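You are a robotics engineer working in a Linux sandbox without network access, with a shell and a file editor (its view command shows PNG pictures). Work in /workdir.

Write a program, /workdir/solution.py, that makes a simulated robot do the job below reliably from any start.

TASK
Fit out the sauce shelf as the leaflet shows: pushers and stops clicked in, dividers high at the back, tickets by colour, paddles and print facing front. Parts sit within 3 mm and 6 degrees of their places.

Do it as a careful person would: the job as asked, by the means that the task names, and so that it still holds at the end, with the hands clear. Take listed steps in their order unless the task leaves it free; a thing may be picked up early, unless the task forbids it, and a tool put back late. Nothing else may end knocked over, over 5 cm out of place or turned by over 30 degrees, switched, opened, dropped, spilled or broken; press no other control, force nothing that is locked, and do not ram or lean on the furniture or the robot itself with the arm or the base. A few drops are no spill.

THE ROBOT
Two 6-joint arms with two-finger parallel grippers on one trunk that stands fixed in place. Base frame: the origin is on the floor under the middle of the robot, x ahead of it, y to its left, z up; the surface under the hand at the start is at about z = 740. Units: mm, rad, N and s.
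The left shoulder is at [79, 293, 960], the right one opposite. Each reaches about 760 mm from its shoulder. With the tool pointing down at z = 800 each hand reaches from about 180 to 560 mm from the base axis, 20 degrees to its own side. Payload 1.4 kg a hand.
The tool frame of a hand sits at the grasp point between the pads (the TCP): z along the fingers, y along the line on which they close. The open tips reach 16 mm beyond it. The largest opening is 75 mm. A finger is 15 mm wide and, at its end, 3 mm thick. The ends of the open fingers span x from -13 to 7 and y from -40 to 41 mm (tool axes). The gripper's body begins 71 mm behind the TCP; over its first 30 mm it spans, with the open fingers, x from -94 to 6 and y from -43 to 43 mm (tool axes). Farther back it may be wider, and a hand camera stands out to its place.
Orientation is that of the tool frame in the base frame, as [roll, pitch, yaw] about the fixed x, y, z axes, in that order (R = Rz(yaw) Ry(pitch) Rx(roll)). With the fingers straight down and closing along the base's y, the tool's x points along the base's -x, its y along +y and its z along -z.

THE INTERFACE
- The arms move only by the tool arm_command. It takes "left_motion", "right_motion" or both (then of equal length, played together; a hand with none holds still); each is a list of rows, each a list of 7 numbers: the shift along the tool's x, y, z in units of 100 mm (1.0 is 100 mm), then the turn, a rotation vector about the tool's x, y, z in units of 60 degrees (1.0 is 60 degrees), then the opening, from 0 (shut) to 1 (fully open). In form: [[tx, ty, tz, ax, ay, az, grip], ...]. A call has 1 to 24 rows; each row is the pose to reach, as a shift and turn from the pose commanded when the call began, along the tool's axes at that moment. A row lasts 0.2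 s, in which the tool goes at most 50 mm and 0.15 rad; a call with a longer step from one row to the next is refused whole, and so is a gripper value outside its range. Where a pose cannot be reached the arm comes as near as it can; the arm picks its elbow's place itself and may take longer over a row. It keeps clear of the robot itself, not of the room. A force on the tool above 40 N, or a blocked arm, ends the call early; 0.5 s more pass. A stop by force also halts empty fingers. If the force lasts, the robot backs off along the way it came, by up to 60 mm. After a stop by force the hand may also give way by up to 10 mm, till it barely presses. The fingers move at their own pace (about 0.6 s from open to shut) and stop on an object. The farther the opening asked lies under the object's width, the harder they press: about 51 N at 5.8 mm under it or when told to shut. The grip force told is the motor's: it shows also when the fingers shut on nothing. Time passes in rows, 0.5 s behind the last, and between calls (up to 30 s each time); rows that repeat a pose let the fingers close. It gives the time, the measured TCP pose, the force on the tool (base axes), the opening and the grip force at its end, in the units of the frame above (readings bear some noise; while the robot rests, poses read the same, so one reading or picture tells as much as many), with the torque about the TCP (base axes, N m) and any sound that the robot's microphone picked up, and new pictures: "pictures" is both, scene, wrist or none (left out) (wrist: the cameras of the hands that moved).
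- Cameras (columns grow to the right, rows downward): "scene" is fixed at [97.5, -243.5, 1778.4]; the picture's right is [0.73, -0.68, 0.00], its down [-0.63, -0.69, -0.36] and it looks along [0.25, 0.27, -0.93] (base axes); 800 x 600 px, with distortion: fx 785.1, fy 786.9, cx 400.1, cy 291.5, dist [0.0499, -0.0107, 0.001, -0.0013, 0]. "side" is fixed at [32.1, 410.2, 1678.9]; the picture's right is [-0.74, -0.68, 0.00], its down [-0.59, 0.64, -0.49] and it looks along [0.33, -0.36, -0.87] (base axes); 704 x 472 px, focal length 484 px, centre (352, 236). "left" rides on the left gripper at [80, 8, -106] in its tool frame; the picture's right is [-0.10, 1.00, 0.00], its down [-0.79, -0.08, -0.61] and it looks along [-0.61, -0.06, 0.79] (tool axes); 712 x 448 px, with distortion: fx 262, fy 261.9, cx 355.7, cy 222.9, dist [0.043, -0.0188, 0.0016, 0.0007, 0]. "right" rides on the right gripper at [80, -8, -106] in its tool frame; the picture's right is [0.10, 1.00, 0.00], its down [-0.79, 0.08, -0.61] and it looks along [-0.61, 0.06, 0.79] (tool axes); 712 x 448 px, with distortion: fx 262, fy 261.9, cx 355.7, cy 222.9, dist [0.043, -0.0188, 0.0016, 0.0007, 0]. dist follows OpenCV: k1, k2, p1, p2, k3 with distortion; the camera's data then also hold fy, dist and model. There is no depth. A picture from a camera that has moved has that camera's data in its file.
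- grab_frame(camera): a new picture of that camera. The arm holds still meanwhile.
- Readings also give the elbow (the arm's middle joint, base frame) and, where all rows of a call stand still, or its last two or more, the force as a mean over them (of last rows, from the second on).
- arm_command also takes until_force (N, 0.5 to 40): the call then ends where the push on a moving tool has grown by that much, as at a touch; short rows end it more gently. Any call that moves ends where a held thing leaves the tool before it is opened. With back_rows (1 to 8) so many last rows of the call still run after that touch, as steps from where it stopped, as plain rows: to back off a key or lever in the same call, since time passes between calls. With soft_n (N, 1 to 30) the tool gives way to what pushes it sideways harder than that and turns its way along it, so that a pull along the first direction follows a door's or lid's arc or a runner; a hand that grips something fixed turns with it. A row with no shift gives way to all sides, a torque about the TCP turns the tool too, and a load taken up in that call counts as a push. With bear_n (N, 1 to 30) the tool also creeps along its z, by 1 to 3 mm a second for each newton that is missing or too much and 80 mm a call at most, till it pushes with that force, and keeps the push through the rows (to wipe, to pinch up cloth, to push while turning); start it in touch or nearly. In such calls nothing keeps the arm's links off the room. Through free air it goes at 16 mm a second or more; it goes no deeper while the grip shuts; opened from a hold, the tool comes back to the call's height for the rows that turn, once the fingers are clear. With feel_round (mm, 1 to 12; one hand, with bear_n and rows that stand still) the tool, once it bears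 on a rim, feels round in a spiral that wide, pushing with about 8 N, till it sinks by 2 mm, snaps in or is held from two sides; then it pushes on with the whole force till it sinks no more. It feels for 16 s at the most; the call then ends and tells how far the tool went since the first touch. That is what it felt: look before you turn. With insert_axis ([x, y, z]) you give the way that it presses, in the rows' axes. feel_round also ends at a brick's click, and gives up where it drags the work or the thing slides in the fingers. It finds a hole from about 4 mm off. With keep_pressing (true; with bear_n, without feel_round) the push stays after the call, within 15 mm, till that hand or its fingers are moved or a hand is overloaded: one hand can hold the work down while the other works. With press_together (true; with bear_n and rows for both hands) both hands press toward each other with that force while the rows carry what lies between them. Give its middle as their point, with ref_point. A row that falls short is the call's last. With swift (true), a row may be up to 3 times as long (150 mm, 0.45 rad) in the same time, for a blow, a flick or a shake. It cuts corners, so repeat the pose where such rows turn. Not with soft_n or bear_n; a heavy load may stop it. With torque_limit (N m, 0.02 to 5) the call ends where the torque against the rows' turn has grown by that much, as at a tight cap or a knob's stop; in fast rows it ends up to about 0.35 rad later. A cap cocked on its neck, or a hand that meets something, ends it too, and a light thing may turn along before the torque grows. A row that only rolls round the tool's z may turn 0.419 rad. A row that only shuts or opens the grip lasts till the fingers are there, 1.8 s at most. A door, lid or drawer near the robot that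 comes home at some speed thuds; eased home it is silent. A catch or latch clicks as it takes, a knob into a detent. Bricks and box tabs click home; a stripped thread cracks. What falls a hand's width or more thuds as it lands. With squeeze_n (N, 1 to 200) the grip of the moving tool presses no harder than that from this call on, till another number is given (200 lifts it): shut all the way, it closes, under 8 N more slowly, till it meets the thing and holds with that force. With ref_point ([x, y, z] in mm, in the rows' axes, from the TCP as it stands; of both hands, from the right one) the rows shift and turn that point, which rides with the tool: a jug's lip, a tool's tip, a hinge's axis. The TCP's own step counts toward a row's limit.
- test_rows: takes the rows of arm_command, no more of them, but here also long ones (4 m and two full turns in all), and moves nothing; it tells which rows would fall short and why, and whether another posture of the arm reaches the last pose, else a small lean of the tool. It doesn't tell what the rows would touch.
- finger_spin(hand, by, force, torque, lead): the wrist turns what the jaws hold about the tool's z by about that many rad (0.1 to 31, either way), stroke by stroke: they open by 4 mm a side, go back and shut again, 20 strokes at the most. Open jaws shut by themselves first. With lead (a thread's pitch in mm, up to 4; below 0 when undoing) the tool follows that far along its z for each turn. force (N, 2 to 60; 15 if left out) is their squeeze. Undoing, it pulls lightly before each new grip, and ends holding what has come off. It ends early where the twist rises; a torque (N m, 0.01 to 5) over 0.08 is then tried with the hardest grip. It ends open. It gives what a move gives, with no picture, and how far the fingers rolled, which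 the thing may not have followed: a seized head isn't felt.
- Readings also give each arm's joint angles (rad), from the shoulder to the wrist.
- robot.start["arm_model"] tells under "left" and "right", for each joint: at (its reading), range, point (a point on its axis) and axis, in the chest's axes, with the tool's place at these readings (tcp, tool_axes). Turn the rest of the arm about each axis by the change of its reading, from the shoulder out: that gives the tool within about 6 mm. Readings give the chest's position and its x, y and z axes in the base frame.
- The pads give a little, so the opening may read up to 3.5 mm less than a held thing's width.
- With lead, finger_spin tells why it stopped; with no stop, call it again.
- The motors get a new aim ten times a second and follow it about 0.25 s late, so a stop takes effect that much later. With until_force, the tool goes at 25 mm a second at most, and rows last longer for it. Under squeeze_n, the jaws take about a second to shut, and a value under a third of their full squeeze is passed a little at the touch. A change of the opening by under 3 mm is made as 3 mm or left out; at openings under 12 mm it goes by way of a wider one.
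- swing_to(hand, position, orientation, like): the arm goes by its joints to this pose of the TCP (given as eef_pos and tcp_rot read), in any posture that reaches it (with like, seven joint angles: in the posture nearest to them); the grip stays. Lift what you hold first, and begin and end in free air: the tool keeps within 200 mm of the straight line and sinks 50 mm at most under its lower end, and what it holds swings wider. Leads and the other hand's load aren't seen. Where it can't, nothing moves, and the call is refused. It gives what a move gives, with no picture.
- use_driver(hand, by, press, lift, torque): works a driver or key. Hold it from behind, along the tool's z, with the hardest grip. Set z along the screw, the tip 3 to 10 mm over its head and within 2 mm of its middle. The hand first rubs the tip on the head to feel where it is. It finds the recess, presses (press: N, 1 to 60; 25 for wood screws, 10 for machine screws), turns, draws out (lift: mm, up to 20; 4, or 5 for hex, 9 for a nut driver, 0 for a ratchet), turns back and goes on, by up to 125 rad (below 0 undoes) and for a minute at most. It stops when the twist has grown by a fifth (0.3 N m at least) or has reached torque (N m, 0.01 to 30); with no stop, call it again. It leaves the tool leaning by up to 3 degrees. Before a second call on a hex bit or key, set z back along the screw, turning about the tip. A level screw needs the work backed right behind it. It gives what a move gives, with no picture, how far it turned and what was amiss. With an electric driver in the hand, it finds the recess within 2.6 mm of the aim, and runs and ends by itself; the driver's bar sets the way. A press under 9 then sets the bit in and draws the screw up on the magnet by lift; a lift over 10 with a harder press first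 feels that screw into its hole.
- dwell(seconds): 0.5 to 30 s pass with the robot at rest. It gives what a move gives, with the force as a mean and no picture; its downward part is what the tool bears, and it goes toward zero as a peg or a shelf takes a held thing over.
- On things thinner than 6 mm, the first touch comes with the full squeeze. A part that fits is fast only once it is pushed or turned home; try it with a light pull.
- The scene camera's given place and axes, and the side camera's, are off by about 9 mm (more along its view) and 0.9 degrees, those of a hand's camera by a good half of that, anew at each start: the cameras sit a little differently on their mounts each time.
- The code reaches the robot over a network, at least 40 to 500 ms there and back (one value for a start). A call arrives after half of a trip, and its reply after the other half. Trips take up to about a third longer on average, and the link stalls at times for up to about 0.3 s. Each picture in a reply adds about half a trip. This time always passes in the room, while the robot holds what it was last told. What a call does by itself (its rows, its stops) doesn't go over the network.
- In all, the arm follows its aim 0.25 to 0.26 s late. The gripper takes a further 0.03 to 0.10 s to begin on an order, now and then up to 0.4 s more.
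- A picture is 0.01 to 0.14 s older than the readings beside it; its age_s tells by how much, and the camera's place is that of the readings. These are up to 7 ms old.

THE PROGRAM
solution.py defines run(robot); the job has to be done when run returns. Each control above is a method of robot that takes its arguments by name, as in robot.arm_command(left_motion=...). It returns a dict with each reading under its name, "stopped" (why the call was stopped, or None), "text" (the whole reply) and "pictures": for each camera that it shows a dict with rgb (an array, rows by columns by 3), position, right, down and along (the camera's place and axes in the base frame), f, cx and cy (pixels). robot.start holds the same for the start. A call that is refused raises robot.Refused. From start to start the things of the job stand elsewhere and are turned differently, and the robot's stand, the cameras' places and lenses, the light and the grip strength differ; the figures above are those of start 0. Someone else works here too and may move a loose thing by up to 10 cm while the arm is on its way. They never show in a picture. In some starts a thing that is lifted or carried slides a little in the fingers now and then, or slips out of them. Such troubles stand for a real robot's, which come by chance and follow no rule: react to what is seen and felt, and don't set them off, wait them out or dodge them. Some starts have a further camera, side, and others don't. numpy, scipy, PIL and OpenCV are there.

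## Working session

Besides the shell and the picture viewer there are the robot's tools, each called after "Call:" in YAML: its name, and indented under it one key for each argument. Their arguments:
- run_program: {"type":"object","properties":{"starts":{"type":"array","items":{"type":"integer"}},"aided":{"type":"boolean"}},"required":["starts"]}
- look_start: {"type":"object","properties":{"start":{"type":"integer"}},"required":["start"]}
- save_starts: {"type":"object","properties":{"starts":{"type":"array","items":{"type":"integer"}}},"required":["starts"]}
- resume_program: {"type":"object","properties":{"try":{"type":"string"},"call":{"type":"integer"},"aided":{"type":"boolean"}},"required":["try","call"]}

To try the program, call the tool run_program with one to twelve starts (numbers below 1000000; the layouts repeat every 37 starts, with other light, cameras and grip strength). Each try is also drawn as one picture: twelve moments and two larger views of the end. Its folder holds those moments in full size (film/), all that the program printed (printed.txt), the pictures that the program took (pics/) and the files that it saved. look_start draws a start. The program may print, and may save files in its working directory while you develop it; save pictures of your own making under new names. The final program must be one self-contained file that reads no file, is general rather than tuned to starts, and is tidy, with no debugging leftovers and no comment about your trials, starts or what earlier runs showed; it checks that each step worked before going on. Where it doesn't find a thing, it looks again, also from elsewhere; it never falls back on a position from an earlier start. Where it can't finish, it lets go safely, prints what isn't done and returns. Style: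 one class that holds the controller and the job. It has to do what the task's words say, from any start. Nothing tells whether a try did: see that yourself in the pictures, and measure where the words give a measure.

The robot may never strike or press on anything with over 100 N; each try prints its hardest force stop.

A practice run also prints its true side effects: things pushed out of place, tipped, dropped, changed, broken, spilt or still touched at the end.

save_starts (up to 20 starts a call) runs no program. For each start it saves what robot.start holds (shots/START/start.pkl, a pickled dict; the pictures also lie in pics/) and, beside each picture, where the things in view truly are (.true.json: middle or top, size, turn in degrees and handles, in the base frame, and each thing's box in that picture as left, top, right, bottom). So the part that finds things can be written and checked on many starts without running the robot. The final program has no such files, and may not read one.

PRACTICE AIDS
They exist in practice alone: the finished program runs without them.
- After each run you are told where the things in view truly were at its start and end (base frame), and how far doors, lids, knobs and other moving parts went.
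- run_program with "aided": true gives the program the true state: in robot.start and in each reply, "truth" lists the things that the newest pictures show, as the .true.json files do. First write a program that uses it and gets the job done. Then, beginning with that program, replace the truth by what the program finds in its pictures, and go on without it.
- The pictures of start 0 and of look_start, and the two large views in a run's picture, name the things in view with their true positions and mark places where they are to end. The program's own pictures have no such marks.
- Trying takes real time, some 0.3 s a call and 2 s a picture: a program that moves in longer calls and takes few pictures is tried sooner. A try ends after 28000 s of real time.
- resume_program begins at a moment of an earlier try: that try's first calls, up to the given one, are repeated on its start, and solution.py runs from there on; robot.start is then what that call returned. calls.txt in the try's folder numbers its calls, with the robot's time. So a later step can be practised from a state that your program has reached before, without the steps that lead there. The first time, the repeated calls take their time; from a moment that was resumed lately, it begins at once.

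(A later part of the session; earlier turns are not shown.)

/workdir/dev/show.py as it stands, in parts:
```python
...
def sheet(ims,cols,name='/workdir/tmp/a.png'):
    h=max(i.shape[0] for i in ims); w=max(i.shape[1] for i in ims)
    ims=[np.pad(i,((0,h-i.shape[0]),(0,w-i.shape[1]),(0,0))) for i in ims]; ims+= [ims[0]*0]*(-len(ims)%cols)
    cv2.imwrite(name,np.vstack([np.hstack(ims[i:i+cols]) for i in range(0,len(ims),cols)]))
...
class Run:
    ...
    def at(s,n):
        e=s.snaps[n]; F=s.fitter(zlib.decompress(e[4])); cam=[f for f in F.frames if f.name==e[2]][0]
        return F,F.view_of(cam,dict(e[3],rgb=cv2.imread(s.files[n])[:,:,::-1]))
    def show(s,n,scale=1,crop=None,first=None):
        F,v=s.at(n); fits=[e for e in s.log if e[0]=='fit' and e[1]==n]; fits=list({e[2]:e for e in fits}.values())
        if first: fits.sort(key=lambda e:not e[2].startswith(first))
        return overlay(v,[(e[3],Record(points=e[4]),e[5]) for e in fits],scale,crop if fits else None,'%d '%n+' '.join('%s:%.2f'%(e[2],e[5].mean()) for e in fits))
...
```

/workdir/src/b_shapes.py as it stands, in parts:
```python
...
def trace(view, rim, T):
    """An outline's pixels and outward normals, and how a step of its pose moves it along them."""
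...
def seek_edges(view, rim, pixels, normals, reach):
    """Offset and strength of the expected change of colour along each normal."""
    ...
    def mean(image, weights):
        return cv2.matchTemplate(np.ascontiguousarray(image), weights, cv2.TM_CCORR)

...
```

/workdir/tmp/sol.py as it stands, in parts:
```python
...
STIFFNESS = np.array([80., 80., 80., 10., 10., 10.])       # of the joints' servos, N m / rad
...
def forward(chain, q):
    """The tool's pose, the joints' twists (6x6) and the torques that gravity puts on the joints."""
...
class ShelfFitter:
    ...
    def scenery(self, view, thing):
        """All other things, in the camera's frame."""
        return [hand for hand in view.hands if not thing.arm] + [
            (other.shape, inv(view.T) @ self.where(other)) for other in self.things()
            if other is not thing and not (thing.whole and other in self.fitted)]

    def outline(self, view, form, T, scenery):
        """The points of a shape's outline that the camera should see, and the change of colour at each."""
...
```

```bash
cd /workdir && cat dev/build.py dev/ed.py dev/resume.py dev/wrap.py dev/lg dev/show.py dev/seats.py dev/state.py dev/prior.py; ls; ls tries 2>/dev/null | tail -30
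```

```text
"""build.py [final | tail.py ...] -> solution.py ; always writes tmp/sol.py (importable, with DEV lines)"""
import sys,glob,re
body=''.join(open(f).read() for f in sorted(glob.glob('/workdir/src/[a-z]_*.py')))
open('/workdir/tmp/sol.py','w').write(body)
if sys.argv[1:]==['final']:
    open('/workdir/solution.py','w').write(''.join(l for l in body.splitlines(True) if '# DEV' not in l))
elif sys.argv[1:]:
    open('/workdir/solution.py','w').write(body+''.join(open(f).read() if f.endswith('.py') else f+'\n' for f in ['/workdir/dev/wrap.py']+sys.argv[1:]))
def sub(f,a,b):
    import glob
    p=glob.glob('/workdir/src/'+f+'*.py')[0]; s=open(p).read(); assert s.count(a)>=1,(f,a); open(p,'w').write(s.replace(a,b))
def cut(f,a,b,new):
    import glob
    p=glob.glob('/workdir/src/'+f+'*.py')[0]; s=open(p).read(); i=s.index(a); j=s.index(b,i) if b else len(s); open(p,'w').write(s[:i]+new+s[j:])
"""resume.py RUN CALL -> tmp/resume.py"""
import sys,pickle,glob,zlib,base64
d=pickle.load(open(sorted(glob.glob(f'/workdir/runs/{sys.argv[1]}*'))[0]+'/log.pkl','rb'))
if len(sys.argv)<3: print([(m[0],*m[1]) for m in d['marks']]); sys.exit()
m=[m for m in d['marks'] if m[0]==int(sys.argv[2])][-1]
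open('/workdir/tmp/resume.py','w').write('RESUME = %r\n'%base64.b64encode(zlib.compress(pickle.dumps((d['start'],m[0],m[2])))))


# ======================================================= dev wrapper
import pickle, time, traceback, os
np.set_printoptions(precision=2, suppress=True, linewidth=200)
def deg(v): return np.r_[v[:3], np.degrees(v[3:])]
class Spy:
    def __init__(s, robot): s.robot = robot; s.start = robot.start; s.Refused = robot.Refused; s.n = 0; s.last = robot.start; s.rt = 0
    def __getattr__(s, k):
        def call(**kw):
            s.n += 1; t = time.time(); s.last = getattr(s.robot, k)(**kw); s.rt += time.time() - t; return s.last
        return call
class Dev(ShelfFitter):
    log = []; lines = []; marks = []
    def say(s, *a): s.lines.append('[%d] ' % s.robot.n + ' '.join(('%.2f' % x if isinstance(x, float) else str(x)) for x in a))
    def label(s, t): return t.name + str([f is t for f in s.frames if f.name == t.name].index(True))
    def state(s):
        d = {k: v for k, v in s.__dict__.items() if k != 'robot'}; d['reading'] = {k: v for k, v in s.reading.items() if k != 'pictures'}
        forms = [f.shape for f in s.frames]
        for f in s.frames: f.shape = None
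        whole, s.shelf.whole = s.shelf.whole, None
        b = pickle.dumps(d); s.shelf.whole = whole
        for f, x in zip(s.frames, forms): f.shape = x
        return b
    def snap(s, camera):
        v = super().snap(camera); v.n = s.robot.n; p = s.robot.last['pictures'][camera.name]
        import zlib
        s.log.append(('snap', v.n, camera.name, {k: x for k, x in p.items() if k != 'rgb'}, zlib.compress(s.state(), 1))); return v
    def note(s, kind, *a):
        if kind == 'fit':
            view, thing, T, cov, fit, blur = a; found = fit.share >= .7
            s.say('  fit', s.label(thing), 'OK ' if found else 'BAD', 'sh %.2f n %d blur %.1f chi %.0f' % (fit.share, fit.count, blur, fit.step @ inv(cov) @ fit.step), deg(fit.step))
            if fit.count: s.log.append(('fit', view.n, s.label(thing), T @ step_pose(fit.step), fit.rim.points.astype(np.float32), fit.good, found))
        elif kind == 'try': a[3] > .55 and s.say('   try', s.label(a[0]), a[1][:3, 3], a[1][2, :3], float(a[2]), float(a[3]))
        elif kind == 'mark':
            s.say('MARK', *a); s.marks.append((s.robot.n, a, s.state()))
        else: s.say(kind, *a)
def restore(F, b):
    forms = [f.shape for f in F.frames]; F.__dict__.update(pickle.loads(b))
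    for f, x in zip(F.frames, forms): f.shape = x; f.whole = None
    for p, (_, g) in zip(F.fitted, F.steps()): F.shelf.whole = joined(F.shelf.whole or F.shelf.shape, p.shape, g)
RESUME = None
def run(robot):
    t0 = time.time(); spy = Spy(robot)
    if RESUME:
        import base64, zlib
        start, n, b = pickle.loads(zlib.decompress(base64.b64decode(RESUME))); now = spy.start; spy.start = start
        F = Dev(spy); restore(F, b); spy.n = n
    else: F = Dev(spy)
    try: main(F)
    except Exception: F.say(traceback.format_exc()); print(traceback.format_exc()[-1500:])
    print('calls', spy.n, 'robot t', F.reading['t'], 'real %.0f in calls %.0f' % (time.time() - t0, spy.rt))
    st = dict(spy.start); st['pictures'] = {c: {k: x for k, x in p.items() if k != 'rgb'} for c, p in st['pictures'].items()}
    pickle.dump(dict(start=st, log=F.log, marks=F.marks), open('log.pkl', 'wb')); open('log.txt', 'w').write('\n'.join(F.lines) + '\n')
#!/bin/bash
# lg RUN [from [to]] : the log without good fits
f=$(ls -d /workdir/runs/$1*|head -1)/log.txt
awk -F'[][]' -v a=${2:-0} -v b=${3:-99999} '$2+0>=a && $2+0<=b || $0!~/^\[/' $f | grep -v "${X:-try \|settle\|OK  sh}" | sed 's/  */ /g' | cut -c1-${W:-200}
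import sys; sys.path[:0]=['/workdir/tmp','/workdir/dev']
from sol import *
np.set_printoptions(precision=2,suppress=True,linewidth=200)
def overlay(view,items,s=2,crop=None,label=''):
    """items: (T camera-frame, rim, good)"""
    im=cv2.resize(view.image[:,:,::-1],None,fx=s,fy=s,interpolation=cv2.INTER_CUBIC).clip(0,255).astype(np.uint8); U=[]
    for T,rim,good in items:
        uv=project(view,carry(T,rim.points)); U.append(uv)
        for k,u in enumerate((uv+.5)*s-.5): cv2.circle(im,(int(u[0]*8),int(u[1]*8)),7,(255,255,0) if good is None else (0,255,0) if good[k] else (255,0,255),-1,cv2.LINE_AA,3)
    if crop:
        c=(U[0].min(0)+U[0].max(0))/2*s; im=cv2.getRectSubPix(im,crop,(int(c[0])+.5,int(c[1])+.5))
    if view.camera.name in('left','right'): im=im[::-1,::-1].copy()
    cv2.putText(im,label,(3,14),0,.5,(0,0,0),3); cv2.putText(im,label,(3,14),0,.5,(0,255,255),1)
    return im
def sheet(ims,cols,name='/workdir/tmp/a.png'):
    h=max(i.shape[0] for i in ims); w=max(i.shape[1] for i in ims)
    ims=[np.pad(i,((0,h-i.shape[0]),(0,w-i.shape[1]),(0,0))) for i in ims]; ims+= [ims[0]*0]*(-len(ims)%cols)
    cv2.imwrite(name,np.vstack([np.hstack(ims[i:i+cols]) for i in range(0,len(ims),cols)]))
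def pusher_T(t):
    T=pose(yaw=t['yaw']+90,pitch=-90 if t['tilt'] else 0); return pose(*t['centre'])@T@pose(2.5,0,-29)
def deg(v): return np.r_[v[:3],np.degrees(v[3:])]
import pickle,glob,zlib,os
class Run:
    def __init__(s,name):
        s.dir=sorted(glob.glob(f'/workdir/runs/{name}*'))[0]; d=pickle.load(open(s.dir+'/log.pkl','rb')); s.start=d['start']; s.log=d['log']; s.marks=d['marks']
        s.snaps={e[1]:e for e in s.log if e[0]=='snap'}
        files=[f for f in sorted(glob.glob(s.dir+'/pics/*.png'),key=lambda f:int(os.path.basename(f).split('_')[0])) if not os.path.basename(f).startswith('000')]
        s.files=dict(zip(s.snaps,files[-len(s.snaps):]))
    def fitter(s,b):
        F=ShelfFitter(Record(start=s.start)); forms=[f.shape for f in F.frames]; F.__dict__.update(pickle.loads(b))
        for f,x in zip(F.frames,forms): f.shape=x; f.whole=None
        for p, (_, g) in zip(F.fitted, F.steps()): F.shelf.whole = joined(F.shelf.whole or F.shelf.shape, p.shape, g)
        for a in F.arms: a.hand.shape=hand_shape(F.reading[a.side+'_finger_gap'],a.sense)
        F.notes=[]; F.note=lambda *a:F.notes.append(a); return F
    def at(s,n):
        e=s.snaps[n]; F=s.fitter(zlib.decompress(e[4])); cam=[f for f in F.frames if f.name==e[2]][0]
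        return F,F.view_of(cam,dict(e[3],rgb=cv2.imread(s.files[n])[:,:,::-1]))
    def show(s,n,scale=1,crop=None,first=None):
        F,v=s.at(n); fits=[e for e in s.log if e[0]=='fit' and e[1]==n]; fits=list({e[2]:e for e in fits}.values())
        if first: fits.sort(key=lambda e:not e[2].startswith(first))
        return overlay(v,[(e[3],Record(points=e[4]),e[5]) for e in fits],scale,crop if fits else None,'%d '%n+' '.join('%s:%.2f'%(e[2],e[5].mean()) for e in fits))
if __name__=='__main__':
    R=Run(sys.argv[1]); mode=sys.argv[2]; ns=[min(R.snaps,key=lambda n:abs(n-int(a))) for a in sys.argv[3:]]
    if mode=='full': sheet([R.show(n) for n in ns],2)
    elif mode=='big': sheet([R.show(n,2) for n in ns],1)
    else: sheet([R.show(n,2.5,(470,400),mode) for n in ns],3)
"""seats.py RUNGLOB.. : per kind: attempts, wiggles, miss when in"""
import sys,glob,re,numpy as np,collections
np.set_printoptions(precision=1,suppress=True,linewidth=200)
D=collections.defaultdict(list)
for a in sys.argv[1:]:
  for f in sorted(glob.glob(f'/workdir/runs/{a}*/log.txt')):
    for l in open(f):
        w=l.split()
        if len(w)<2: continue
        if w[1]=='move': kind=w[2][:-1]; W=[]; A=0
        if w[1]=='above': A+=1; W=[]
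        if w[1]=='wiggle': m=np.array(re.findall(r'\[([^\]]*)\]',l)[1].split(),float).reshape(2,3); W.append((float(w[2]),m.mean(0)))
        if w[1]=='sits' and W:
            ins=[m for d,m in W if m[2]<7]
            D[kind].append([A,len(W),*(ins[0] if ins else W[-1][1]),*W[-1][1]]); W=[]
for k,v in D.items():
    v=np.array(v); print(k,len(v),'attempts',v[:,0].astype(int),'\n   wiggles %.1f'%v[:,1].mean(),'first in',v[:,2:4].mean(0),'+-',v[:,2:4].std(0),'last',v[:,5:].mean(0),'+-',v[:,5:].std(0))
"""state.py RUN CALL : where things were believed to be at the last mark/snap up to CALL"""
from show import *
R=Run(sys.argv[1])
for n in map(int,sys.argv[2:]):
    c=[(m[0]+.5,m[2]) for m in R.marks if m[0]<=n]+[(k,zlib.decompress(e[4])) for k,e in R.snaps.items() if k<=n]
    k,b=max(c,key=lambda x:x[0]); F=R.fitter(b); print('at',k)
    for t in F.things():
        if t.parent in (None,F.shelf) or t.parent.arm:
            T=F.where(t); c=(t.shape.corners.min(0)+t.shape.corners.max(0))/2
            print(' ',t.name,t.parent and t.parent.name,carry(T,c).round(1),Rotation.from_matrix(T[:3,:3]).as_euler('zyx',degrees=True).round(0),'F' if t in F.fitted else '')
"""prior.py RUN CALL.. : outlines of all things as expected before the look"""
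from show import *
R=Run(sys.argv[1]); ims=[]
for n in sys.argv[2:]:
    n=min(R.snaps,key=lambda k:abs(k-int(n))); F,v=R.at(n); items=[]
    for t in F.things():
        T=F.where(t,v.camera); items.append((T,F.outline(v,t.shape,T,F.scenery(v,t)),None))
    ims.append(overlay(v,items,2 if len(sys.argv)<4 else 1,None,str(n)))
    if v.camera.name in('left','right'): print(n,F.reading[v.camera.name+'_contact_force'],F.reading[v.camera.name+'_ft_torque'],R.snaps[n][3]['age_s'])
sheet(ims,min(2,len(ims)))
dev
pics
runs
shots
solution.py
src
start0
tmp
```

```bash
cd /workdir && ls runs | tail -12; ls runs/026_start8; cat dev/x1.py dev/x2.py dev/x3.py | head -60; du -sh runs; df -h /workdir | tail -1
```

```text
021_start0
022_start0
023_start0
024_start0
025_start2
025_start29
025_start4
025_start8
026_start11
026_start2
026_start4
026_start8
calls.txt
film
film.png
log.pkl
log.txt
pics
printed.txt
solution.py

def main(F): F.work()

def main(F):
    a = F.right
    def txt(): print([l for l in F.reading["text"].split("\n") if not l.startswith(("left_", "right_", "chest"))], (a.aim - a.q) * 1000, a.q, F.reading['right_contact_force'], [k for k in F.reading if not k.startswith(("left_", "right_", "chest"))])
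    play = F.play
    def p(arm, aims): print(arm.aim, '\n', np.array(aims), forward(arm.chain, aims[-1])[0][:3, 3]); play(arm, aims)
    F.play = p
    try: F.find(F.pushers[1])
    except RuntimeError as e: print(e)
    txt()
def main(F):
    arm = F.right; D = []
    F.glide(arm, pose(z=25) @ F.where(arm.hand), 8); a0 = arm.q.copy()
    def go(tag, aims): F.play(arm, aims); D.append((tag, (arm.aim - a0) * 1000, (arm.q - a0) * 1000, F.reading['right_joint angles'], F.reading['right_eef_pos']))
    for k in range(6): go('hold', [a0])
    ramp = np.r_[np.arange(1, 9), np.arange(7, -9, -1), np.arange(-7, 1)] / 4
    for r in ramp: go('all', [a0 + r * FRICTION * [1, 0, 0, 1, 1, 1]])
    for r in ramp: go('big', [a0 + r * FRICTION * [0, 1, -1, 0, 0, 0]])
    for r in (2, -2, 2, -2, 2, -2): go('jump', [a0 + r * FRICTION * [1, 1, -1, 1, 1, 1]])
    for r in (2, -2, 2, -2, 2, -2): go('slow', np.linspace(arm.aim, a0 + r * FRICTION * [1, 1, -1, 1, 1, 1], 9)[1:])
    pickle.dump(D, open('D.pkl', 'wb'))
983M	runs
/dev/vda        252G  2.7G   79G   4% /
```

View /workdir/start0/pics/000_scene.png

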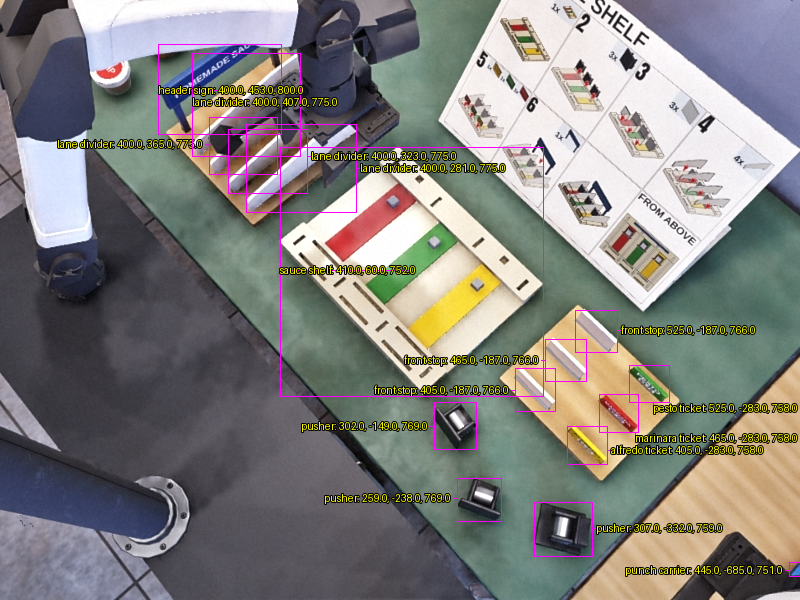

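```bash
cd /workdir && export OMP_NUM_THREADS=1 && python dev/build.py && cat > tmp/w1.py <<'E'
import sys; sys.path[:0]=['/workdir/dev','/workdir/tmp']
from show import *
for name in ('026_start8','026_start11'):
    R=Run(name); D=[];L=[]
    for n,e in R.snaps.items():
        d=pickle.loads(zlib.decompress(e[4]))
        for arm in d['arms']:
            T,tw,_=forward(arm.chain,arm.q); f=np.array(d['reading'][arm.side+'_contact_force']); t=np.array(d['reading'][arm.side+'_ft_torque'])
            est=-tw.T@np.r_[f,t*1000+np.cross(T[:3,3],f)]/1000/STIFFNESS
            D.append(est-(arm.aim-arm.q)); L.append(arm.aim-arm.q)
    D=np.array(D)*1000; print(D.mean(0),D.std(0),np.array(L).std(0)*1000, len(D))
print(d['reading']['text'])
E
python tmp/w1.py; dev/lg 026_start2 | tail -40
```

```text
[-2.05  7.49 -0.31 26.47 -3.39 -1.31] [ 4.92 13.81  8.01 58.26 14.73  6.09] [ 5.6  13.28 12.85  7.45  6.58  6.  ] 186
[-0.92  7.38  0.33 17.22 -4.96 -1.99] [ 3.34 11.5   5.95 56.58 13.48  5.77] [ 7.67 20.36 21.3  58.74 23.76  7.66] 282
t: 1747.4
left_eef_pos: [230.3, 511.0, 1006.4]
left_tcp_rot: [3.049, -0.065, -2.585]
left_contact_force: [-2.6, -2.5, -1.0]
left_mean force: [-2.58, -2.2, -1.87]
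left_ft_torque: [0.02, 0.02, 0.03]
left_finger_gap: 38.2
left_gripper_force: 0.1
left_joint angles: [-0.789, 0.197, 0.0, 1.52, 1.468, 1.676, -0.234]
left_elbow: [110.1, 350.9, 1219.1]
right_eef_pos: [354.8, -171.1, 811.7]
right_tcp_rot: [3.131, 0.445, -3.112]
right_contact_force: [0.6, 0.3, -2.2]
right_mean force: [-0.13, -0.01, -2.31]
right_ft_torque: [-0.02, -0.05, 0.0]
right_finger_gap: 55.1
right_gripper_force: 52.4
right_joint angles: [0.449, 0.211, 0.0, 2.339, 0.178, 1.737, 0.38]
right_elbow: [128.1, -266.8, 1218.1]
chest position: [0.2, -0.1, 959.9]
chest axes: [[1.0, 0.0, 0.0], [0.0, 1.0, 0.0], [0.0, 0.0, 1.0]]
[125] held pusher [ 1.05 0.03 1.18 -0.06 -0.06 0.01] 33.20
[135] MARK 2
[135] move pusher2 left cost 7.20 [-23.42 0. 49.62] [ 0.38 0. -0.92] to [ 48. -88. 14.] [1. 0. 0.] True
[147] grasp pusher [-0.87 -1.97 -0.28 0.06 -0.15 -0.29]
[154] held pusher [ 0.04 -0.13 0.08 -0.01 0.15 -0.08] 51.00
[164] above [ 0.54 -1.99 9.68 0.58 -1.99 9.58]
[165] wiggle 4 [ 0.52 -1.11 9.57 0.53 -1.11 9.58] [0. 0. 0. 0.] [-1.3, 0.3, 3.0] None
[166] wiggle 4 [0.8 0.81 8.23 0.73 0.81 8.58] [-0.05 0.11 -0.05 0.11] [-1.1, 0.1, 1.5] None
[167] wiggle 4 [1.8 0.74 6.35 1.7 0.74 6.53] [-0.13 0.03 -0.13 0.03] [4.7, -3.0, 1.1] None
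[168] wiggle 7 [ 0.9 -0.4 1.25 0.85 -0.4 1.42] [-0.31 -0.04 -0.3 -0.04] [5.8, -3.5, 4.6] None
[169] wiggle 14 [1.86 0.53 1.78 1.8 0.53 1.92] [-0. -0. -0. -0.] [0.1, 0.1, 13.1] None
[170] wiggle 22 [-0.65 0.51 0.85 -0.67 0.51 1.08] [-0. -0. -0. -0.] [1.7, -0.4, 20.2] snap
[175] sits pusher2 [ 0.76 -0.05 -0.75 0.08 0.12 0.19]
[175] MARK 3
[175] move stop0 left cost 7.05 [-4.24 0. 42. ] [ 0.71 0. -0.71] to [-79. 88. 10.] [1. 0. 0.] True
[187] grasp stop [-1.13 0.7 -1.56 0.4 0.09 -0.02]
[192] fit stop0 BAD sh 0.60 n 123 blur 1.8 chi 1 [-0.82 -0.03 0.28 0. 0.97 0.04]
[192] held stop [-2.22 -0.02 -1.55 0. 0.94 0.04] 59.10
[202] above [0.6 0.27 8.82 0.52 0.27 8.97]
[203] wiggle 7 [1.09 1.11 7.39 1.18 1.11 7.16] [0. 0. 0. 0.] [1.6, -1.7, 1.4] None
[204] wiggle 7 [0.74 0.56 6.36 0.77 0.56 6.16] [-0.11 -0.11 -0.12 -0.11] [2.1, 0.1, 2.6] None
[205] wiggle 7 [0.42 0.39 4.9 0.52 0.39 4.64] [-0.18 -0.17 -0.19 -0.17] [4.6, -1.5, 1.5] None
[206] wiggle 7 [0.04 0.21 3.24 0.27 0.21 3.01] [-0.22 -0.21 -0.25 -0.21] [1.8, 0.4, 2.2] None
[207] wiggle 14 [0.13 1.61 1.52 0.19 1.61 1.34] [-0. -0. -0. -0.] [2.7, -1.2, 9.6] None
[208] stopped ['t: 348.9', "left hand out of reach, approached as far as the arm can: row 1 (row 1: the arm would meet the robot's body; short by 17.0 mm and 0.052 rad)", "left joints allow a turn abo
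[208] MISHAP the left arm stopped short (out of reach)
[210] MISHAP something is in the left hand's way
[212] MISHAP something is in the left hand's way
[214] stopped ['t: 360.1', "left hand out of reach, approached as far as the arm can: row 2 (row 2: the arm would meet the robot's body; short by 12.0 mm and 0.105 rad)", "left joints allow a turn abo
[214] MISHAP the left arm stopped short (out of reach)
[220] MARK 3
[224] fit shelf0 BAD sh 0.00 n 813 blur 1.0 chi 91 [-5.58 1.64 -1.03 0.09 0.46 -0.6 ]
[224] SLID shelf0
[229] above [-1.19 1.09 9.04 -1.5 1.08 9.08]
[230] wiggle 4 [-0.82 1.75 8.24 -0.99 1.74 8.31] [0. 0. 0. 0.] [-0.2, 1.3, 0.9] None
[231] wiggle 7 [-1.26 0.09 5.5 -0.96 0.1 5.63] [ 0.08 -0.17 0.1 -0.17] [0.8, 0.2, 2.2] None
[232] wiggle 7 [-1.55 -0.51 3.67 -1.21 -0.5 3.81] [ 0.21 -0.18 0.19 -0.18] [0.6, 1.0, 3.6] None
[233] stopped ['t: 388.5', "left hand out of reach, approached as far as the arm can: row 5 (row 5: the arm would meet the robot's body; short by 10.0 mm and 0.035 rad)", "left joints allow a turn abo
[233] MISHAP the left arm stopped short (out of reach)
[235] MISHAP something is in the left hand's way
```

```bash
cd /workdir && export OMP_NUM_THREADS=1 && cat > tmp/w1.py <<'E'
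import sys; sys.path[:0]=['/workdir/dev','/workdir/tmp']
from show import *
for name in ('026_start8',):
    R=Run(name); D=[];L=[]
    for k,(n,e) in enumerate(R.snaps.items()):
        d=pickle.loads(zlib.decompress(e[4]))
        for arm in d['arms']:
            if arm.side!=e[2]: continue
            T,tw,_=forward(arm.chain,arm.q); f=np.array(d['reading'][arm.side+'_mean force']); t=np.array(d['reading'][arm.side+'_ft_torque'])
            W=-np.linalg.solve(tw.T,(arm.aim-arm.q)*STIFFNESS*1000); W[3:]=(W[3:]-np.cross(T[:3,3],W[:3]))/1000
            if k%6==0: print(n,arm.side,f,t,W)
            D.append(np.r_[f,t]); L.append(W)
    D=np.array(D);L=np.array(L); print(np.linalg.lstsq(np.c_[L,np.ones(len(L))],D,rcond=None)[0].T, D.std(0),L.std(0))
E
python tmp/w1.py; W=600 dev/lg 026_start2 207 208; dev/lg 026_start11 | grep -v wiggle | tail -30
```

```text
20 left [ 2.18 -3.78 -0.2 ] [-0.03  0.08  0.02] [ 4.92 -9.65  1.17  2.17  1.66  0.92]
40 right [ 2.73 -1.39  0.63] [0.04 0.04 0.07] [ 3.26 -3.45  1.98  0.74  0.96  0.1 ]
58 right [-2.6   0.47 -0.79] [-0.03 -0.05  0.  ] [-2.72  2.19 -1.6  -0.39 -0.73 -0.24]
91 right [0.33 0.52 1.8 ] [-0.04  0.02 -0.05] [-2.88  3.88  1.54 -0.87 -0.86 -0.06]
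125 right [ 2.23 -0.21 -1.81] [0.01 0.02 0.02] [ 3.78 -0.72 -2.59 -0.03  1.03 -0.02]
184 right [0.39 0.7  1.48] [ 0.06  0.03 -0.03] [ 3.49  0.81  4.15 -0.06  1.07  0.08]
220 right [0.3  0.31 1.39] [-0.06  0.02 -0.02] [ 3.76 -0.11  3.05 -0.04  1.1   0.06]
256 right [-0.3   0.34 -2.2 ] [ 0.   -0.06 -0.03] [ 3.04 -0.47 -3.42  0.16  0.58  0.07]
310 right [-1.43 -2.89 -1.94] [ 0.06 -0.01  0.02] [ 7.27 11.32  0.37 -2.64  1.92 -0.71]
353 left [-1.57  1.64  0.74] [ 0.05 -0.01  0.04] [-9.85 13.58 -1.54 -3.09 -2.6  -1.1 ]
401 left [ 1.01 -0.65 -1.78] [ 0.   -0.03 -0.01] [ 4.3  -4.58 -2.16  1.03  1.01  0.08]
437 right [ 0.76 -0.81  1.25] [ 0.03  0.05 -0.02] [ 1.45 -2.14  2.84  0.49  0.51  0.11]
472 right [ 2.43 -0.96 -0.57] [0.   0.05 0.01] [12.59 -5.   -0.9   1.18  3.14  0.34]
520 right [ 1.81 -0.35 -1.43] [ 0.02 -0.02  0.  ] [ 7.88 -3.33 -2.23  0.88  1.87  0.22]
559 left [-0.04  0.03 -2.94] [ 0.04 -0.05  0.03] [-1.93 -0.05 -5.34  0.02 -1.14  0.02]
[[ 0.18 -0.32 -0.02 -1.5  -0.04 -0.01  0.06]
 [-0.04  0.5   0.01  1.53  0.23  0.34 -0.02]
 [-0.05 -0.24  0.47 -1.16 -0.07 -0.05 -0.13]
 [-0.01  0.03 -0.    0.12  0.03  0.03  0.  ]
 [-0.01 -0.    0.01 -0.02  0.04 -0.01  0.01]
 [ 0.   -0.01 -0.   -0.05 -0.02 -0.   -0.  ]] [1.85 1.24 1.61 0.04 0.04 0.03] [11.66  7.02  4.44  2.04  2.54  1.39]
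[207] wiggle 14 [0.13 1.61 1.52 0.19 1.61 1.34] [-0. -0. -0. -0.] [2.7, -1.2, 9.6] None
[208] stopped ['t: 348.9', "left hand out of reach, approached as far as the arm can: row 1 (row 1: the arm would meet the robot's body; short by 17.0 mm and 0.052 rad)", "left joints allow a turn about the tool's z of: [2.443, -1.92]", 'heard: snap'] [-0.39 0.36 2.38 0.14 -0.23 -0.23]
[208] MISHAP the left arm stopped short (out of reach)
[924] fit rack1 BAD sh 0.58 n 36 blur 0.9 chi 13 [ 2.31 0.63 3.41 0.32 -0.21 -0.17]
[926] above [-0.58 -0.73 9.86 -0.74 -0.72 9.66]
[935] MISHAP the ticket doesn't go in
[940] MARK 12
[946] above [0.79 0.13 9.43 0.75 0.14 9.49]
[957] fit rack1 BAD sh 0.56 n 36 blur 0.9 chi 12 [ 2.15 0.62 3.24 0.31 -0.2 -0.16]
[959] above [ 0.08 -0.26 9.9 0.12 -0.27 9.82]
[970] fit rack1 BAD sh 0.54 n 35 blur 0.9 chi 13 [ 2.41 0.55 3.32 0.32 -0.21 -0.19]
[972] above [-1.28 -0.3 9.95 -1.66 -0.28 9.88]
[983] fit rack1 BAD sh 0.53 n 36 blur 0.9 chi 10 [ 1.93 0.57 2.92 0.28 -0.18 -0.14]
[985] above [-0.35 -1.7 10.11 -0.06 -1.71 9.98]
[996] fit rack1 BAD sh 0.69 n 35 blur 0.9 chi 13 [ 2.47 0.6 3.48 0.33 -0.22 -0.19]
[998] above [-0.17 -0.45 9.89 -0.33 -0.44 9.72]
[1009] fit rack1 BAD sh 0.57 n 35 blur 0.9 chi 13 [ 2.25 0.63 3.34 0.32 -0.2 -0.17]
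[1011] above [-0.29 0.36 9.9 -0.4 0.36 9.75]
[1020] MISHAP the ticket doesn't go in
[1025] MARK 12
[1029] fit rack1 BAD sh 0.53 n 38 blur 1.0 chi 12 [ 2.91 0.49 3.74 0.35 -0.22 -0.25]
[1031] above [-0.6 -0.43 9.96 -0.71 -0.42 9.86]
[1042] fit rack1 BAD sh 0.63 n 35 blur 0.9 chi 9 [ 2.02 0.48 2.84 0.27 -0.17 -0.16]
[1044] above [-1.19 -0.79 9.93 -1.14 -0.8 9.78]
[1055] fit rack1 BAD sh 0.51 n 35 blur 0.9 chi 15 [ 2.68 0.58 3.63 0.34 -0.23 -0.21]
[1057] above [-1.01 -0.35 9.7 -0.98 -0.35 9.55]
[1068] fit rack1 BAD sh 0.61 n 33 blur 0.9 chi 9 [ 2.06 0.5 2.89 0.27 -0.18 -0.16]
[1072] above [0.48 0.28 9.72 0.44 0.28 9.77]
[1083] fit rack1 BAD sh 0.59 n 34 blur 0.9 chi 11 [ 2. 0.63 3.12 0.3 -0.19 -0.14]
[1085] above [-0.74 1.13 9.35 -0.94 1.14 9.37]
[1096] fit rack1 BAD sh 0.59 n 34 blur 0.9 chi 10 [ 1.77 0.62 2.88 0.28 -0.17 -0.12]
[1100] above [-0.84 -0.17 9.83 -0.86 -0.17 9.61]
[1109] MISHAP the ticket doesn't go in
```

```bash
cd /workdir && export OMP_NUM_THREADS=1 && dev/lg 026_start11 | grep -n "move ticket" ; python dev/seats.py 026 025 024; dev/lg 026_start11 640 720 | cut -c1-150
```

```text
140:[489] move ticket0 right cost 7.02 [-6.1 0. 34.1] [ 0.5 0. -0.87] to [-106. 88. 10.] [1. 0. 0.] True
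158:[537] move ticket1 right cost 7.22 [-6.21 0. 33.55] [ 0.61 0. -0.79] to [-106. 0. 10.] [1. 0. 0.] True
175:[576] move ticket2 right cost 6.89 [-5.92 0. 34.62] [ 0.38 0. -0.92] to [-106. -88. 10.] [1. 0. 0.] True
pusher 16 attempts [1 1 1 1 1 1 1 1 1 1 3 1 2 1 1 1] 
   wiggles 3.3 first in [0.6 0.1] +- [0.9 1.1] last [ 1.3  0.4 -0.2] +- [1.6 1.6 0.9]
stop 9 attempts [1 1 1 1 1 2 1 1 2] 
   wiggles 4.1 first in [0.2 0.6] +- [0.8 1. ] last [ 0.4  1.7 -0. ] +- [0.6 1.2 0.8]
divider 8 attempts [2 1 1 1 1 1 1 1] 
   wiggles 3.6 first in [-1.5 -0.3] +- [1.1 1. ] last [-0.3  0.5  0.7] +- [1.1 0.8 1.2]
ticket 6 attempts [2 1 1 2 1 1] 
   wiggles 4.7 first in [1.4 0.1] +- [0.4 0.6] last [ 1.5  0.4 -0.4] +- [0.9 0.5 0.5]
header 2 attempts [1 2] 
   wiggles 3.5 first in [-1.4  0.7] +- [1.1 2.1] last [0.3 0.6 1.1] +- [0.1 0.6 0.7]
[640] wiggle 4 [-0.2 0.54 9.79 -0.17 0.54 9.86] [0. 0. 0. 0.] [2.5, 0.9, 4.6] None
[641] wiggle 4 [-0.23 0.64 9.73 -0.22 0.64 9.83] [ 0.02 -0.05 0.02 -0.05] [1.7, 0.9, 3.6] None
[642] wiggle 4 [-0.42 0.69 9.6 -0.28 0.68 9.74] [ 0.04 -0.12 0.04 -0.12] [0.7, -0.7, 2.2] None
[643] wiggle 4 [-0.14 0.95 9.45 -0.29 0.96 9.64] [ 0.08 -0.19 0.07 -0.19] [-1.2, -2.1, 2.7] None
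[644] wiggle 4 [ 0.12 -0.03 9.22 0.14 -0.03 9.46] [ 0.1 -0.28 0.09 -0.28] [0.5, 0.6, 5.0] None
[645] wiggle 4 [-0.1 0.48 9.25 -0.11 0.48 9.49] [ 0.09 -0.28 0.08 -0.28] [-0.1, 0.7, 3.2] None
[646] wiggle 4 [-0.12 0.35 9.21 0.03 0.34 9.35] [ 0.1 -0.33 0.09 -0.33] [-0.5, -0.7, 2.6] None
[650] fit rack1 BAD sh 0.58 n 38 blur 0.9 chi 18 [ 2.84 0.66 3.93 0.38 -0.25 -0.22]
[652] above [-1.38 -0.18 9.68 -1.3 -0.18 9.47]
[653] wiggle 4 [-1.35 1.2 9.4 -1.55 1.21 9.54] [0. 0. 0. 0.] [-0.2, -0.4, 3.3] None
[654] wiggle 4 [-1.34 -0.09 9.28 -1.27 -0.09 9.39] [ 0.13 -0.12 0.16 -0.12] [-0.1, -0.2, 2.8] None
[655] wiggle 4 [1.34 0.84 9.22 1.3 0.84 9.46] [ 0.27 -0.11 0.28 -0.11] [-0.4, -0.7, 3.1] None
[656] wiggle 4 [1.35 1.68 9.17 1.2 1.69 9.44] [ 0.13 -0.2 0.15 -0.2 ] [-0.3, -1.1, 3.6] None
[657] wiggle 4 [1.06 1.53 9.16 0.96 1.54 9.27] [-0. -0.36 0.03 -0.36] [1.2, 0.3, 5.4] None
[658] wiggle 4 [1.56 0.52 9.48 1.58 0.52 9.59] [-0.11 -0.52 -0.06 -0.52] [1.6, 0.1, 4.9] None
[659] wiggle 4 [1.37 0.48 9.42 1.65 0.47 9.6 ] [-0.26 -0.57 -0.22 -0.57] [0.9, -0.1, 3.9] None
[663] fit rack1 BAD sh 0.50 n 38 blur 0.9 chi 20 [ 2.9 0.71 4.13 0.4 -0.26 -0.22]
[665] above [-0.06 -0.34 9.19 -0.06 -0.34 9.08]
[666] wiggle 4 [-0.53 1.48 9.75 -0.62 1.48 9.76] [0. 0. 0. 0.] [2.5, -1.0, 2.5] None
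[667] wiggle 4 [-0.28 1.01 9.3 -0.29 1.02 9.39] [ 0.05 -0.15 0.06 -0.15] [0.1, 0.7, 1.7] None
[668] wiggle 4 [-0.64 1.89 9.38 -0.68 1.89 9.42] [ 0.08 -0.25 0.09 -0.25] [0.4, 0.4, 2.5] None
[669] wiggle 4 [0.18 0.37 9.22 0.46 0.35 9.34] [ 0.15 -0.44 0.16 -0.44] [1.5, 1.5, 2.5] None
[670] wiggle 4 [-0.16 2.38 9.6 -0.26 2.38 9.67] [ 0.13 -0.47 0.11 -0.47] [1.8, 0.6, 3.4] None
[671] wiggle 4 [-0.27 0.96 9.19 -0.21 0.95 9.22] [ 0.14 -0.67 0.14 -0.67] [-0.8, -0.8, 3.9] None
[672] wiggle 4 [0.12 0.1 9.4 0.28 0.09 9.35] [ 0.17 -0.77 0.16 -0.77] [-0.7, -0.6, 5.9] None
[674] MISHAP the ticket doesn't go in
[679] MARK 12
[683] fit rack1 BAD sh 0.49 n 41 blur 1.0 chi 14 [ 2.9 0.68 4.11 0.39 -0.23 -0.23]
[685] above [-0.58 -0.61 9.42 -0.66 -0.6 9.39]
[686] wiggle 4 [-0.61 -0.68 9.49 -0.37 -0.69 9.51] [0. 0. 0. 0.] [1.8, 0.2, 3.3] None
[687] wiggle 4 [-0.7 -0.9 9.19 -0.49 -0.92 9.43] [0.06 0.07 0.04 0.07] [-1.4, -0.1, 3.6] None
[688] wiggle 4 [1.3 0.36 9.28 1.5 0.34 9.49] [0.13 0.16 0.09 0.16] [2.1, 0.7, 2.8] None
[689] wiggle 4 [0.87 0.29 9.13 1.08 0.28 9.35] [ 0. 0.12 -0.06 0.13] [1.2, -1.8, 2.7] None
[690] wiggle 4 [ 1.18 -0.55 9.38 1.62 -0.57 9.67] [-0.09 0.09 -0.17 0.1 ] [0.5, -0.1, 3.2] None
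[691] wiggle 4 [ 1.07 -0.05 9.39 1.28 -0.06 9.53] [-0.2 0.15 -0.33 0.16] [-0.3, -0.3, 3.3] None
[692] wiggle 4 [0.7 0.49 9.17 0.79 0.48 9.41] [-0.31 0.15 -0.46 0.16] [-1.0, -2.0, 4.0] None
[696] fit rack1 BAD sh 0.65 n 37 blur 0.9 chi 18 [ 2.98 0.67 4.06 0.39 -0.26 -0.23]
[698] above [-0.53 -1.43 9.57 -0.39 -1.44 9.38]
[699] wiggle 4 [-0.93 0.02 9.65 -0.6 -0.01 9.78] [0. 0. 0. 0.] [-0.5, 0.5, 3.4] None
[700] wiggle 4 [-0.52 -0.93 9.35 0. -0.96 9.51] [ 0.09 -0. 0.06 0. ] [-0.5, -0.2, 2.5] None
[701] wiggle 4 [-0.84 -0.08 9.37 -0.48 -0.1 9.49] [0.15 0.09 0.06 0.1 ] [-0.7, -0.7, 4.5] None
[702] wiggle 4 [-1.02 0.23 9.36 -0.7 0.21 9.6 ] [0.23 0.1 0.11 0.11] [0.0, -0.1, 3.3] None
[703] wiggle 4 [0.47 0.74 9.25 0.87 0.71 9.57] [0.33 0.08 0.18 0.09] [-2.5, 0.2, 1.4] None
[704] wiggle 4 [0.3 0.88 9.18 0.6 0.86 9.35] [0.28 0. 0.09 0.01] [-1.5, -0.4, 2.1] None
[705] wiggle 4 [ 2.28 2.06 9.33 2.51 2.04 10.15] [ 0.25 -0.09 0.03 -0.07] [-1.8, -0.5, 2.2] None
[709] fit rack1 BAD sh 0.59 n 37 blur 0.9 chi 20 [ 2.8 0.79 4.2 0.4 -0.26 -0.21]
[711] above [-0.21 -0.15 9.55 -0.08 -0.16 9.52]
[712] wiggle 4 [-0.52 -0.55 9.12 -0.27 -0.57 9.36] [0. 0. 0. 0.] [-1.8, -0.9, 3.9] None
[713] wiggle 4 [-0.47 -0.35 9.12 -0.36 -0.35 9.36] [0.05 0.05 0.03 0.06] [-0.1, 0.3, 2.9] None
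[714] wiggle 4 [-0.34 1.9 9.21 -0.49 1.91 9.42] [0.1 0.09 0.06 0.09] [0.5, -1.4, 2.7] None
[715] wiggle 4 [ 0.11 0.82 9.43 -0.03 0.83 9.63] [ 0.13 -0.1 0.11 -0.1 ] [1.0, 0.2, 1.5] None
[716] wiggle 4 [ 0.03 0.44 9.28 -0.09 0.45 9.53] [ 0.12 -0.18 0.11 -0.18] [3.6, 1.4, 3.3] None
[717] wiggle 4 [-0.6 1.83 9.14 -0.91 1.84 9.29] [ 0.12 -0.23 0.12 -0.23] [-1.6, -0.8, 2.3] None
[718] wiggle 4 [ 0.3 -0.4 9.04 0.3 -0.4 9.21] [ 0.18 -0.41 0.21 -0.41] [-1.8, 0.5, 3.3] None
```

```bash
cd /workdir && export OMP_NUM_THREADS=1 && cat > dev/zoom.py <<'E'
"""zoom.py RUN THING SCALE CALL.. : close view of a fit"""
from show import *
R=Run(sys.argv[1]); ns=[min(R.snaps,key=lambda n:abs(n-int(a))) for a in sys.argv[4:]]
sheet([R.show(n,float(sys.argv[3]),(760,600),sys.argv[2]) for n in ns],2)
E
python dev/zoom.py 026_start11 ticket 4.5 650 512 556 594
```

```text
(no output)
```

View /workdir/tmp/a.png

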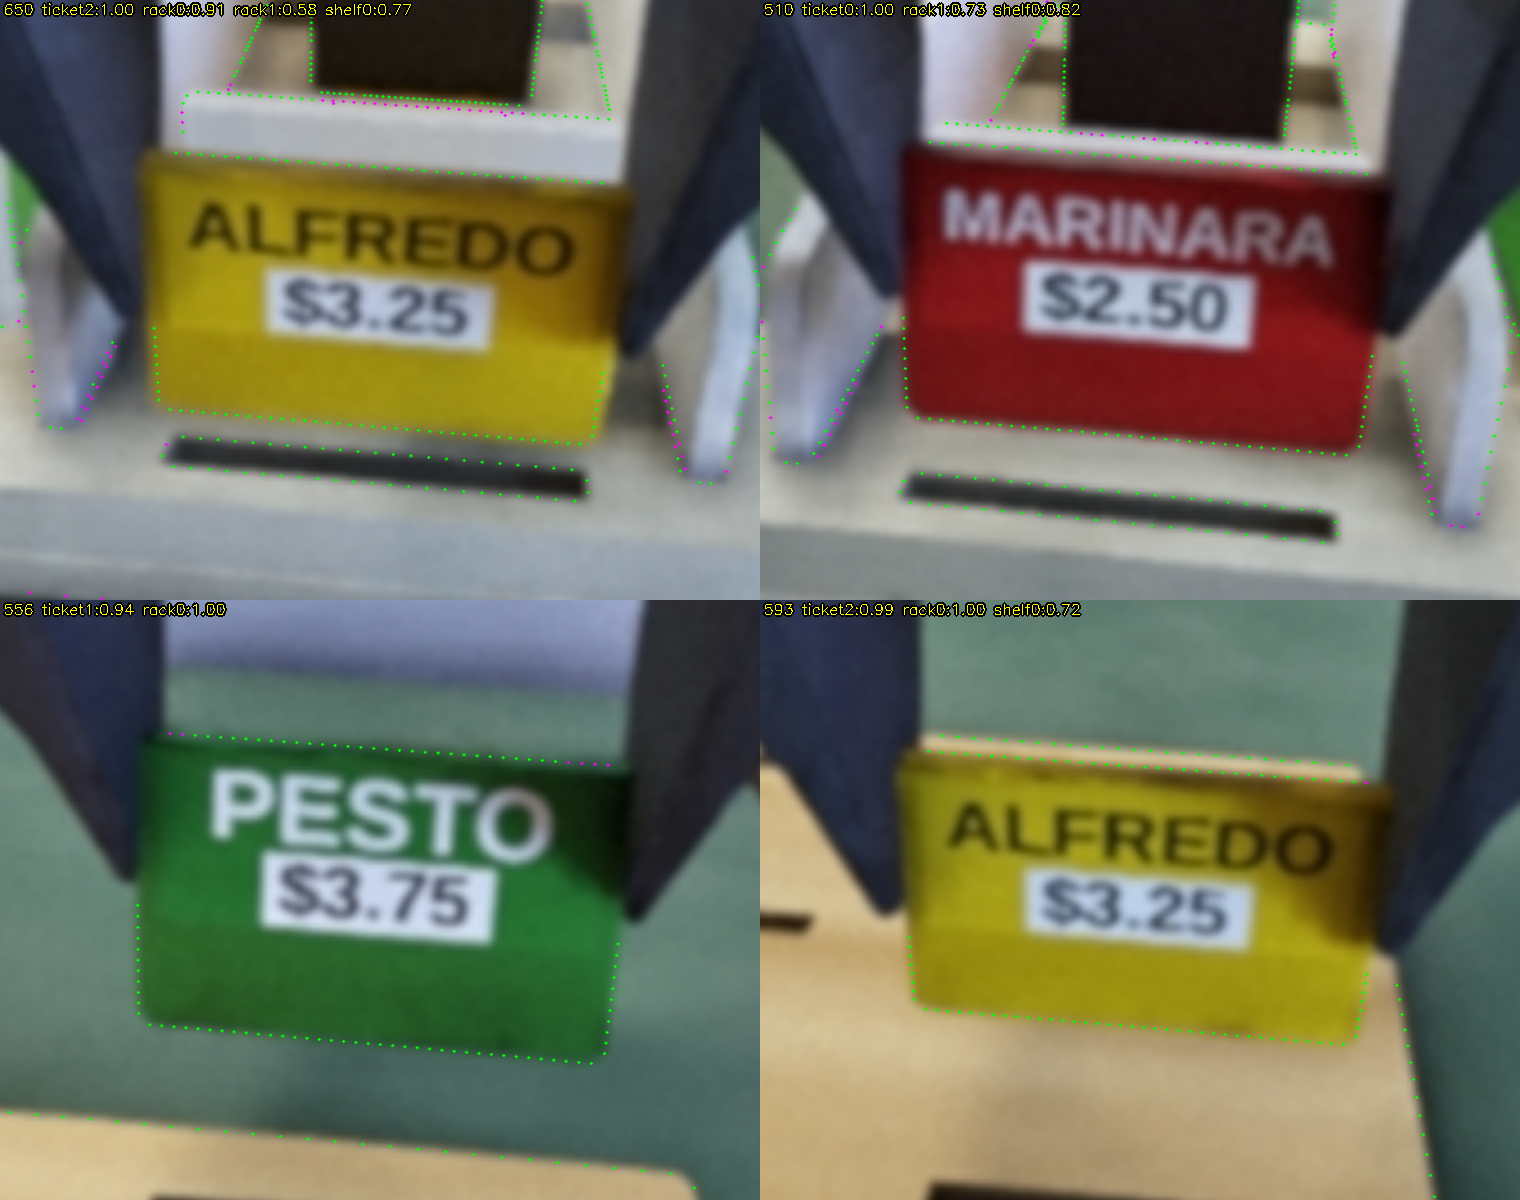

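```bash
cd /workdir && export OMP_NUM_THREADS=1 && cat > tmp/w2.py <<'E'
import sys; sys.path[:0]=['/workdir/dev','/workdir/tmp']
from show import *
import collections
for name in sys.argv[1:]:
    R=Run(name); D=collections.defaultdict(list)
    for n in list(R.snaps)[10:]:
        fits=[e for e in R.log if e[0]=='fit' and e[1]==n and e[6] and not e[2].startswith(('rack','shelf'))]
        if not fits: continue
        F,v=R.at(n); raw=cv2.imread(R.files[n])[:,:,::-1].astype(np.float32)
        for e in fits:
            t=[f for f in F.frames if f.name==e[2][:-1]][int(e[2][-1])]
            if t.T is None or (t.parent is not None and t.parent.arm) : continue
            rim=F.outline(v,t.shape,e[3],F.scenery(v,t)); px,nm,rate=trace(v,rim,e[3]); o=[]
            if len(px)<30: continue
            for g in (1,1.5,2.2):
                v.image=cv2.GaussianBlur(255*(raw/255)**g,(0,0),.6)
                off,st=seek_edges(v,rim,px,nm,2.5); ok=(np.abs(off)<1.5)&(st>5)&(np.abs(rim.along[:,2])>.9)
                o.append(np.mean([off[ok&(rim.outward[:,1]*s>0)].mean() for s in (-1,1)]))
            D[e[2] if t.name=='ticket' else t.name].append(o)
    print(name)
    for k,x in D.items(): print(' ',k,len(x),np.nanmean(x,0),np.nanstd(x,0))
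E
python -W ignore tmp/w2.py 026_start8 026_start11
```

```text
026_start8
  hand 1 [-0.14 -0.02  0.12] [0. 0. 0.]
  pusher 9 [-0.24 -0.13  0.07] [0.14 0.14 0.09]
  stop 9 [-0.13 -0.19 -0.26] [0.27 0.23 0.17]
  divider 12 [nan nan nan] [nan nan nan]
  ticket0 3 [0.06 0.22 0.34] [0.06 0.07 0.06]
  ticket1 3 [0.02 0.13 0.23] [0.11 0.12 0.12]
  ticket2 3 [-0.08  0.03  0.14] [0.04 0.08 0.15]
  header 3 [0.47 0.45 0.6 ] [0. 0. 0.]
026_start11
  hand 1 [-0.09  0.1   0.3 ] [0. 0. 0.]
  pusher 9 [-0.34 -0.14  0.09] [0.07 0.1  0.11]
  stop 9 [ 0.01 -0.05 -0.14] [0.11 0.1  0.15]
  divider 12 [nan nan nan] [nan nan nan]
  ticket0 3 [-0.12  0.11  0.35] [0.06 0.09 0.06]
  ticket1 3 [-0.16  0.12  0.36] [0.07 0.03 0.05]
  ticket2 2 [-0.17  0.1   0.32] [0.08 0.06 0.08]
```

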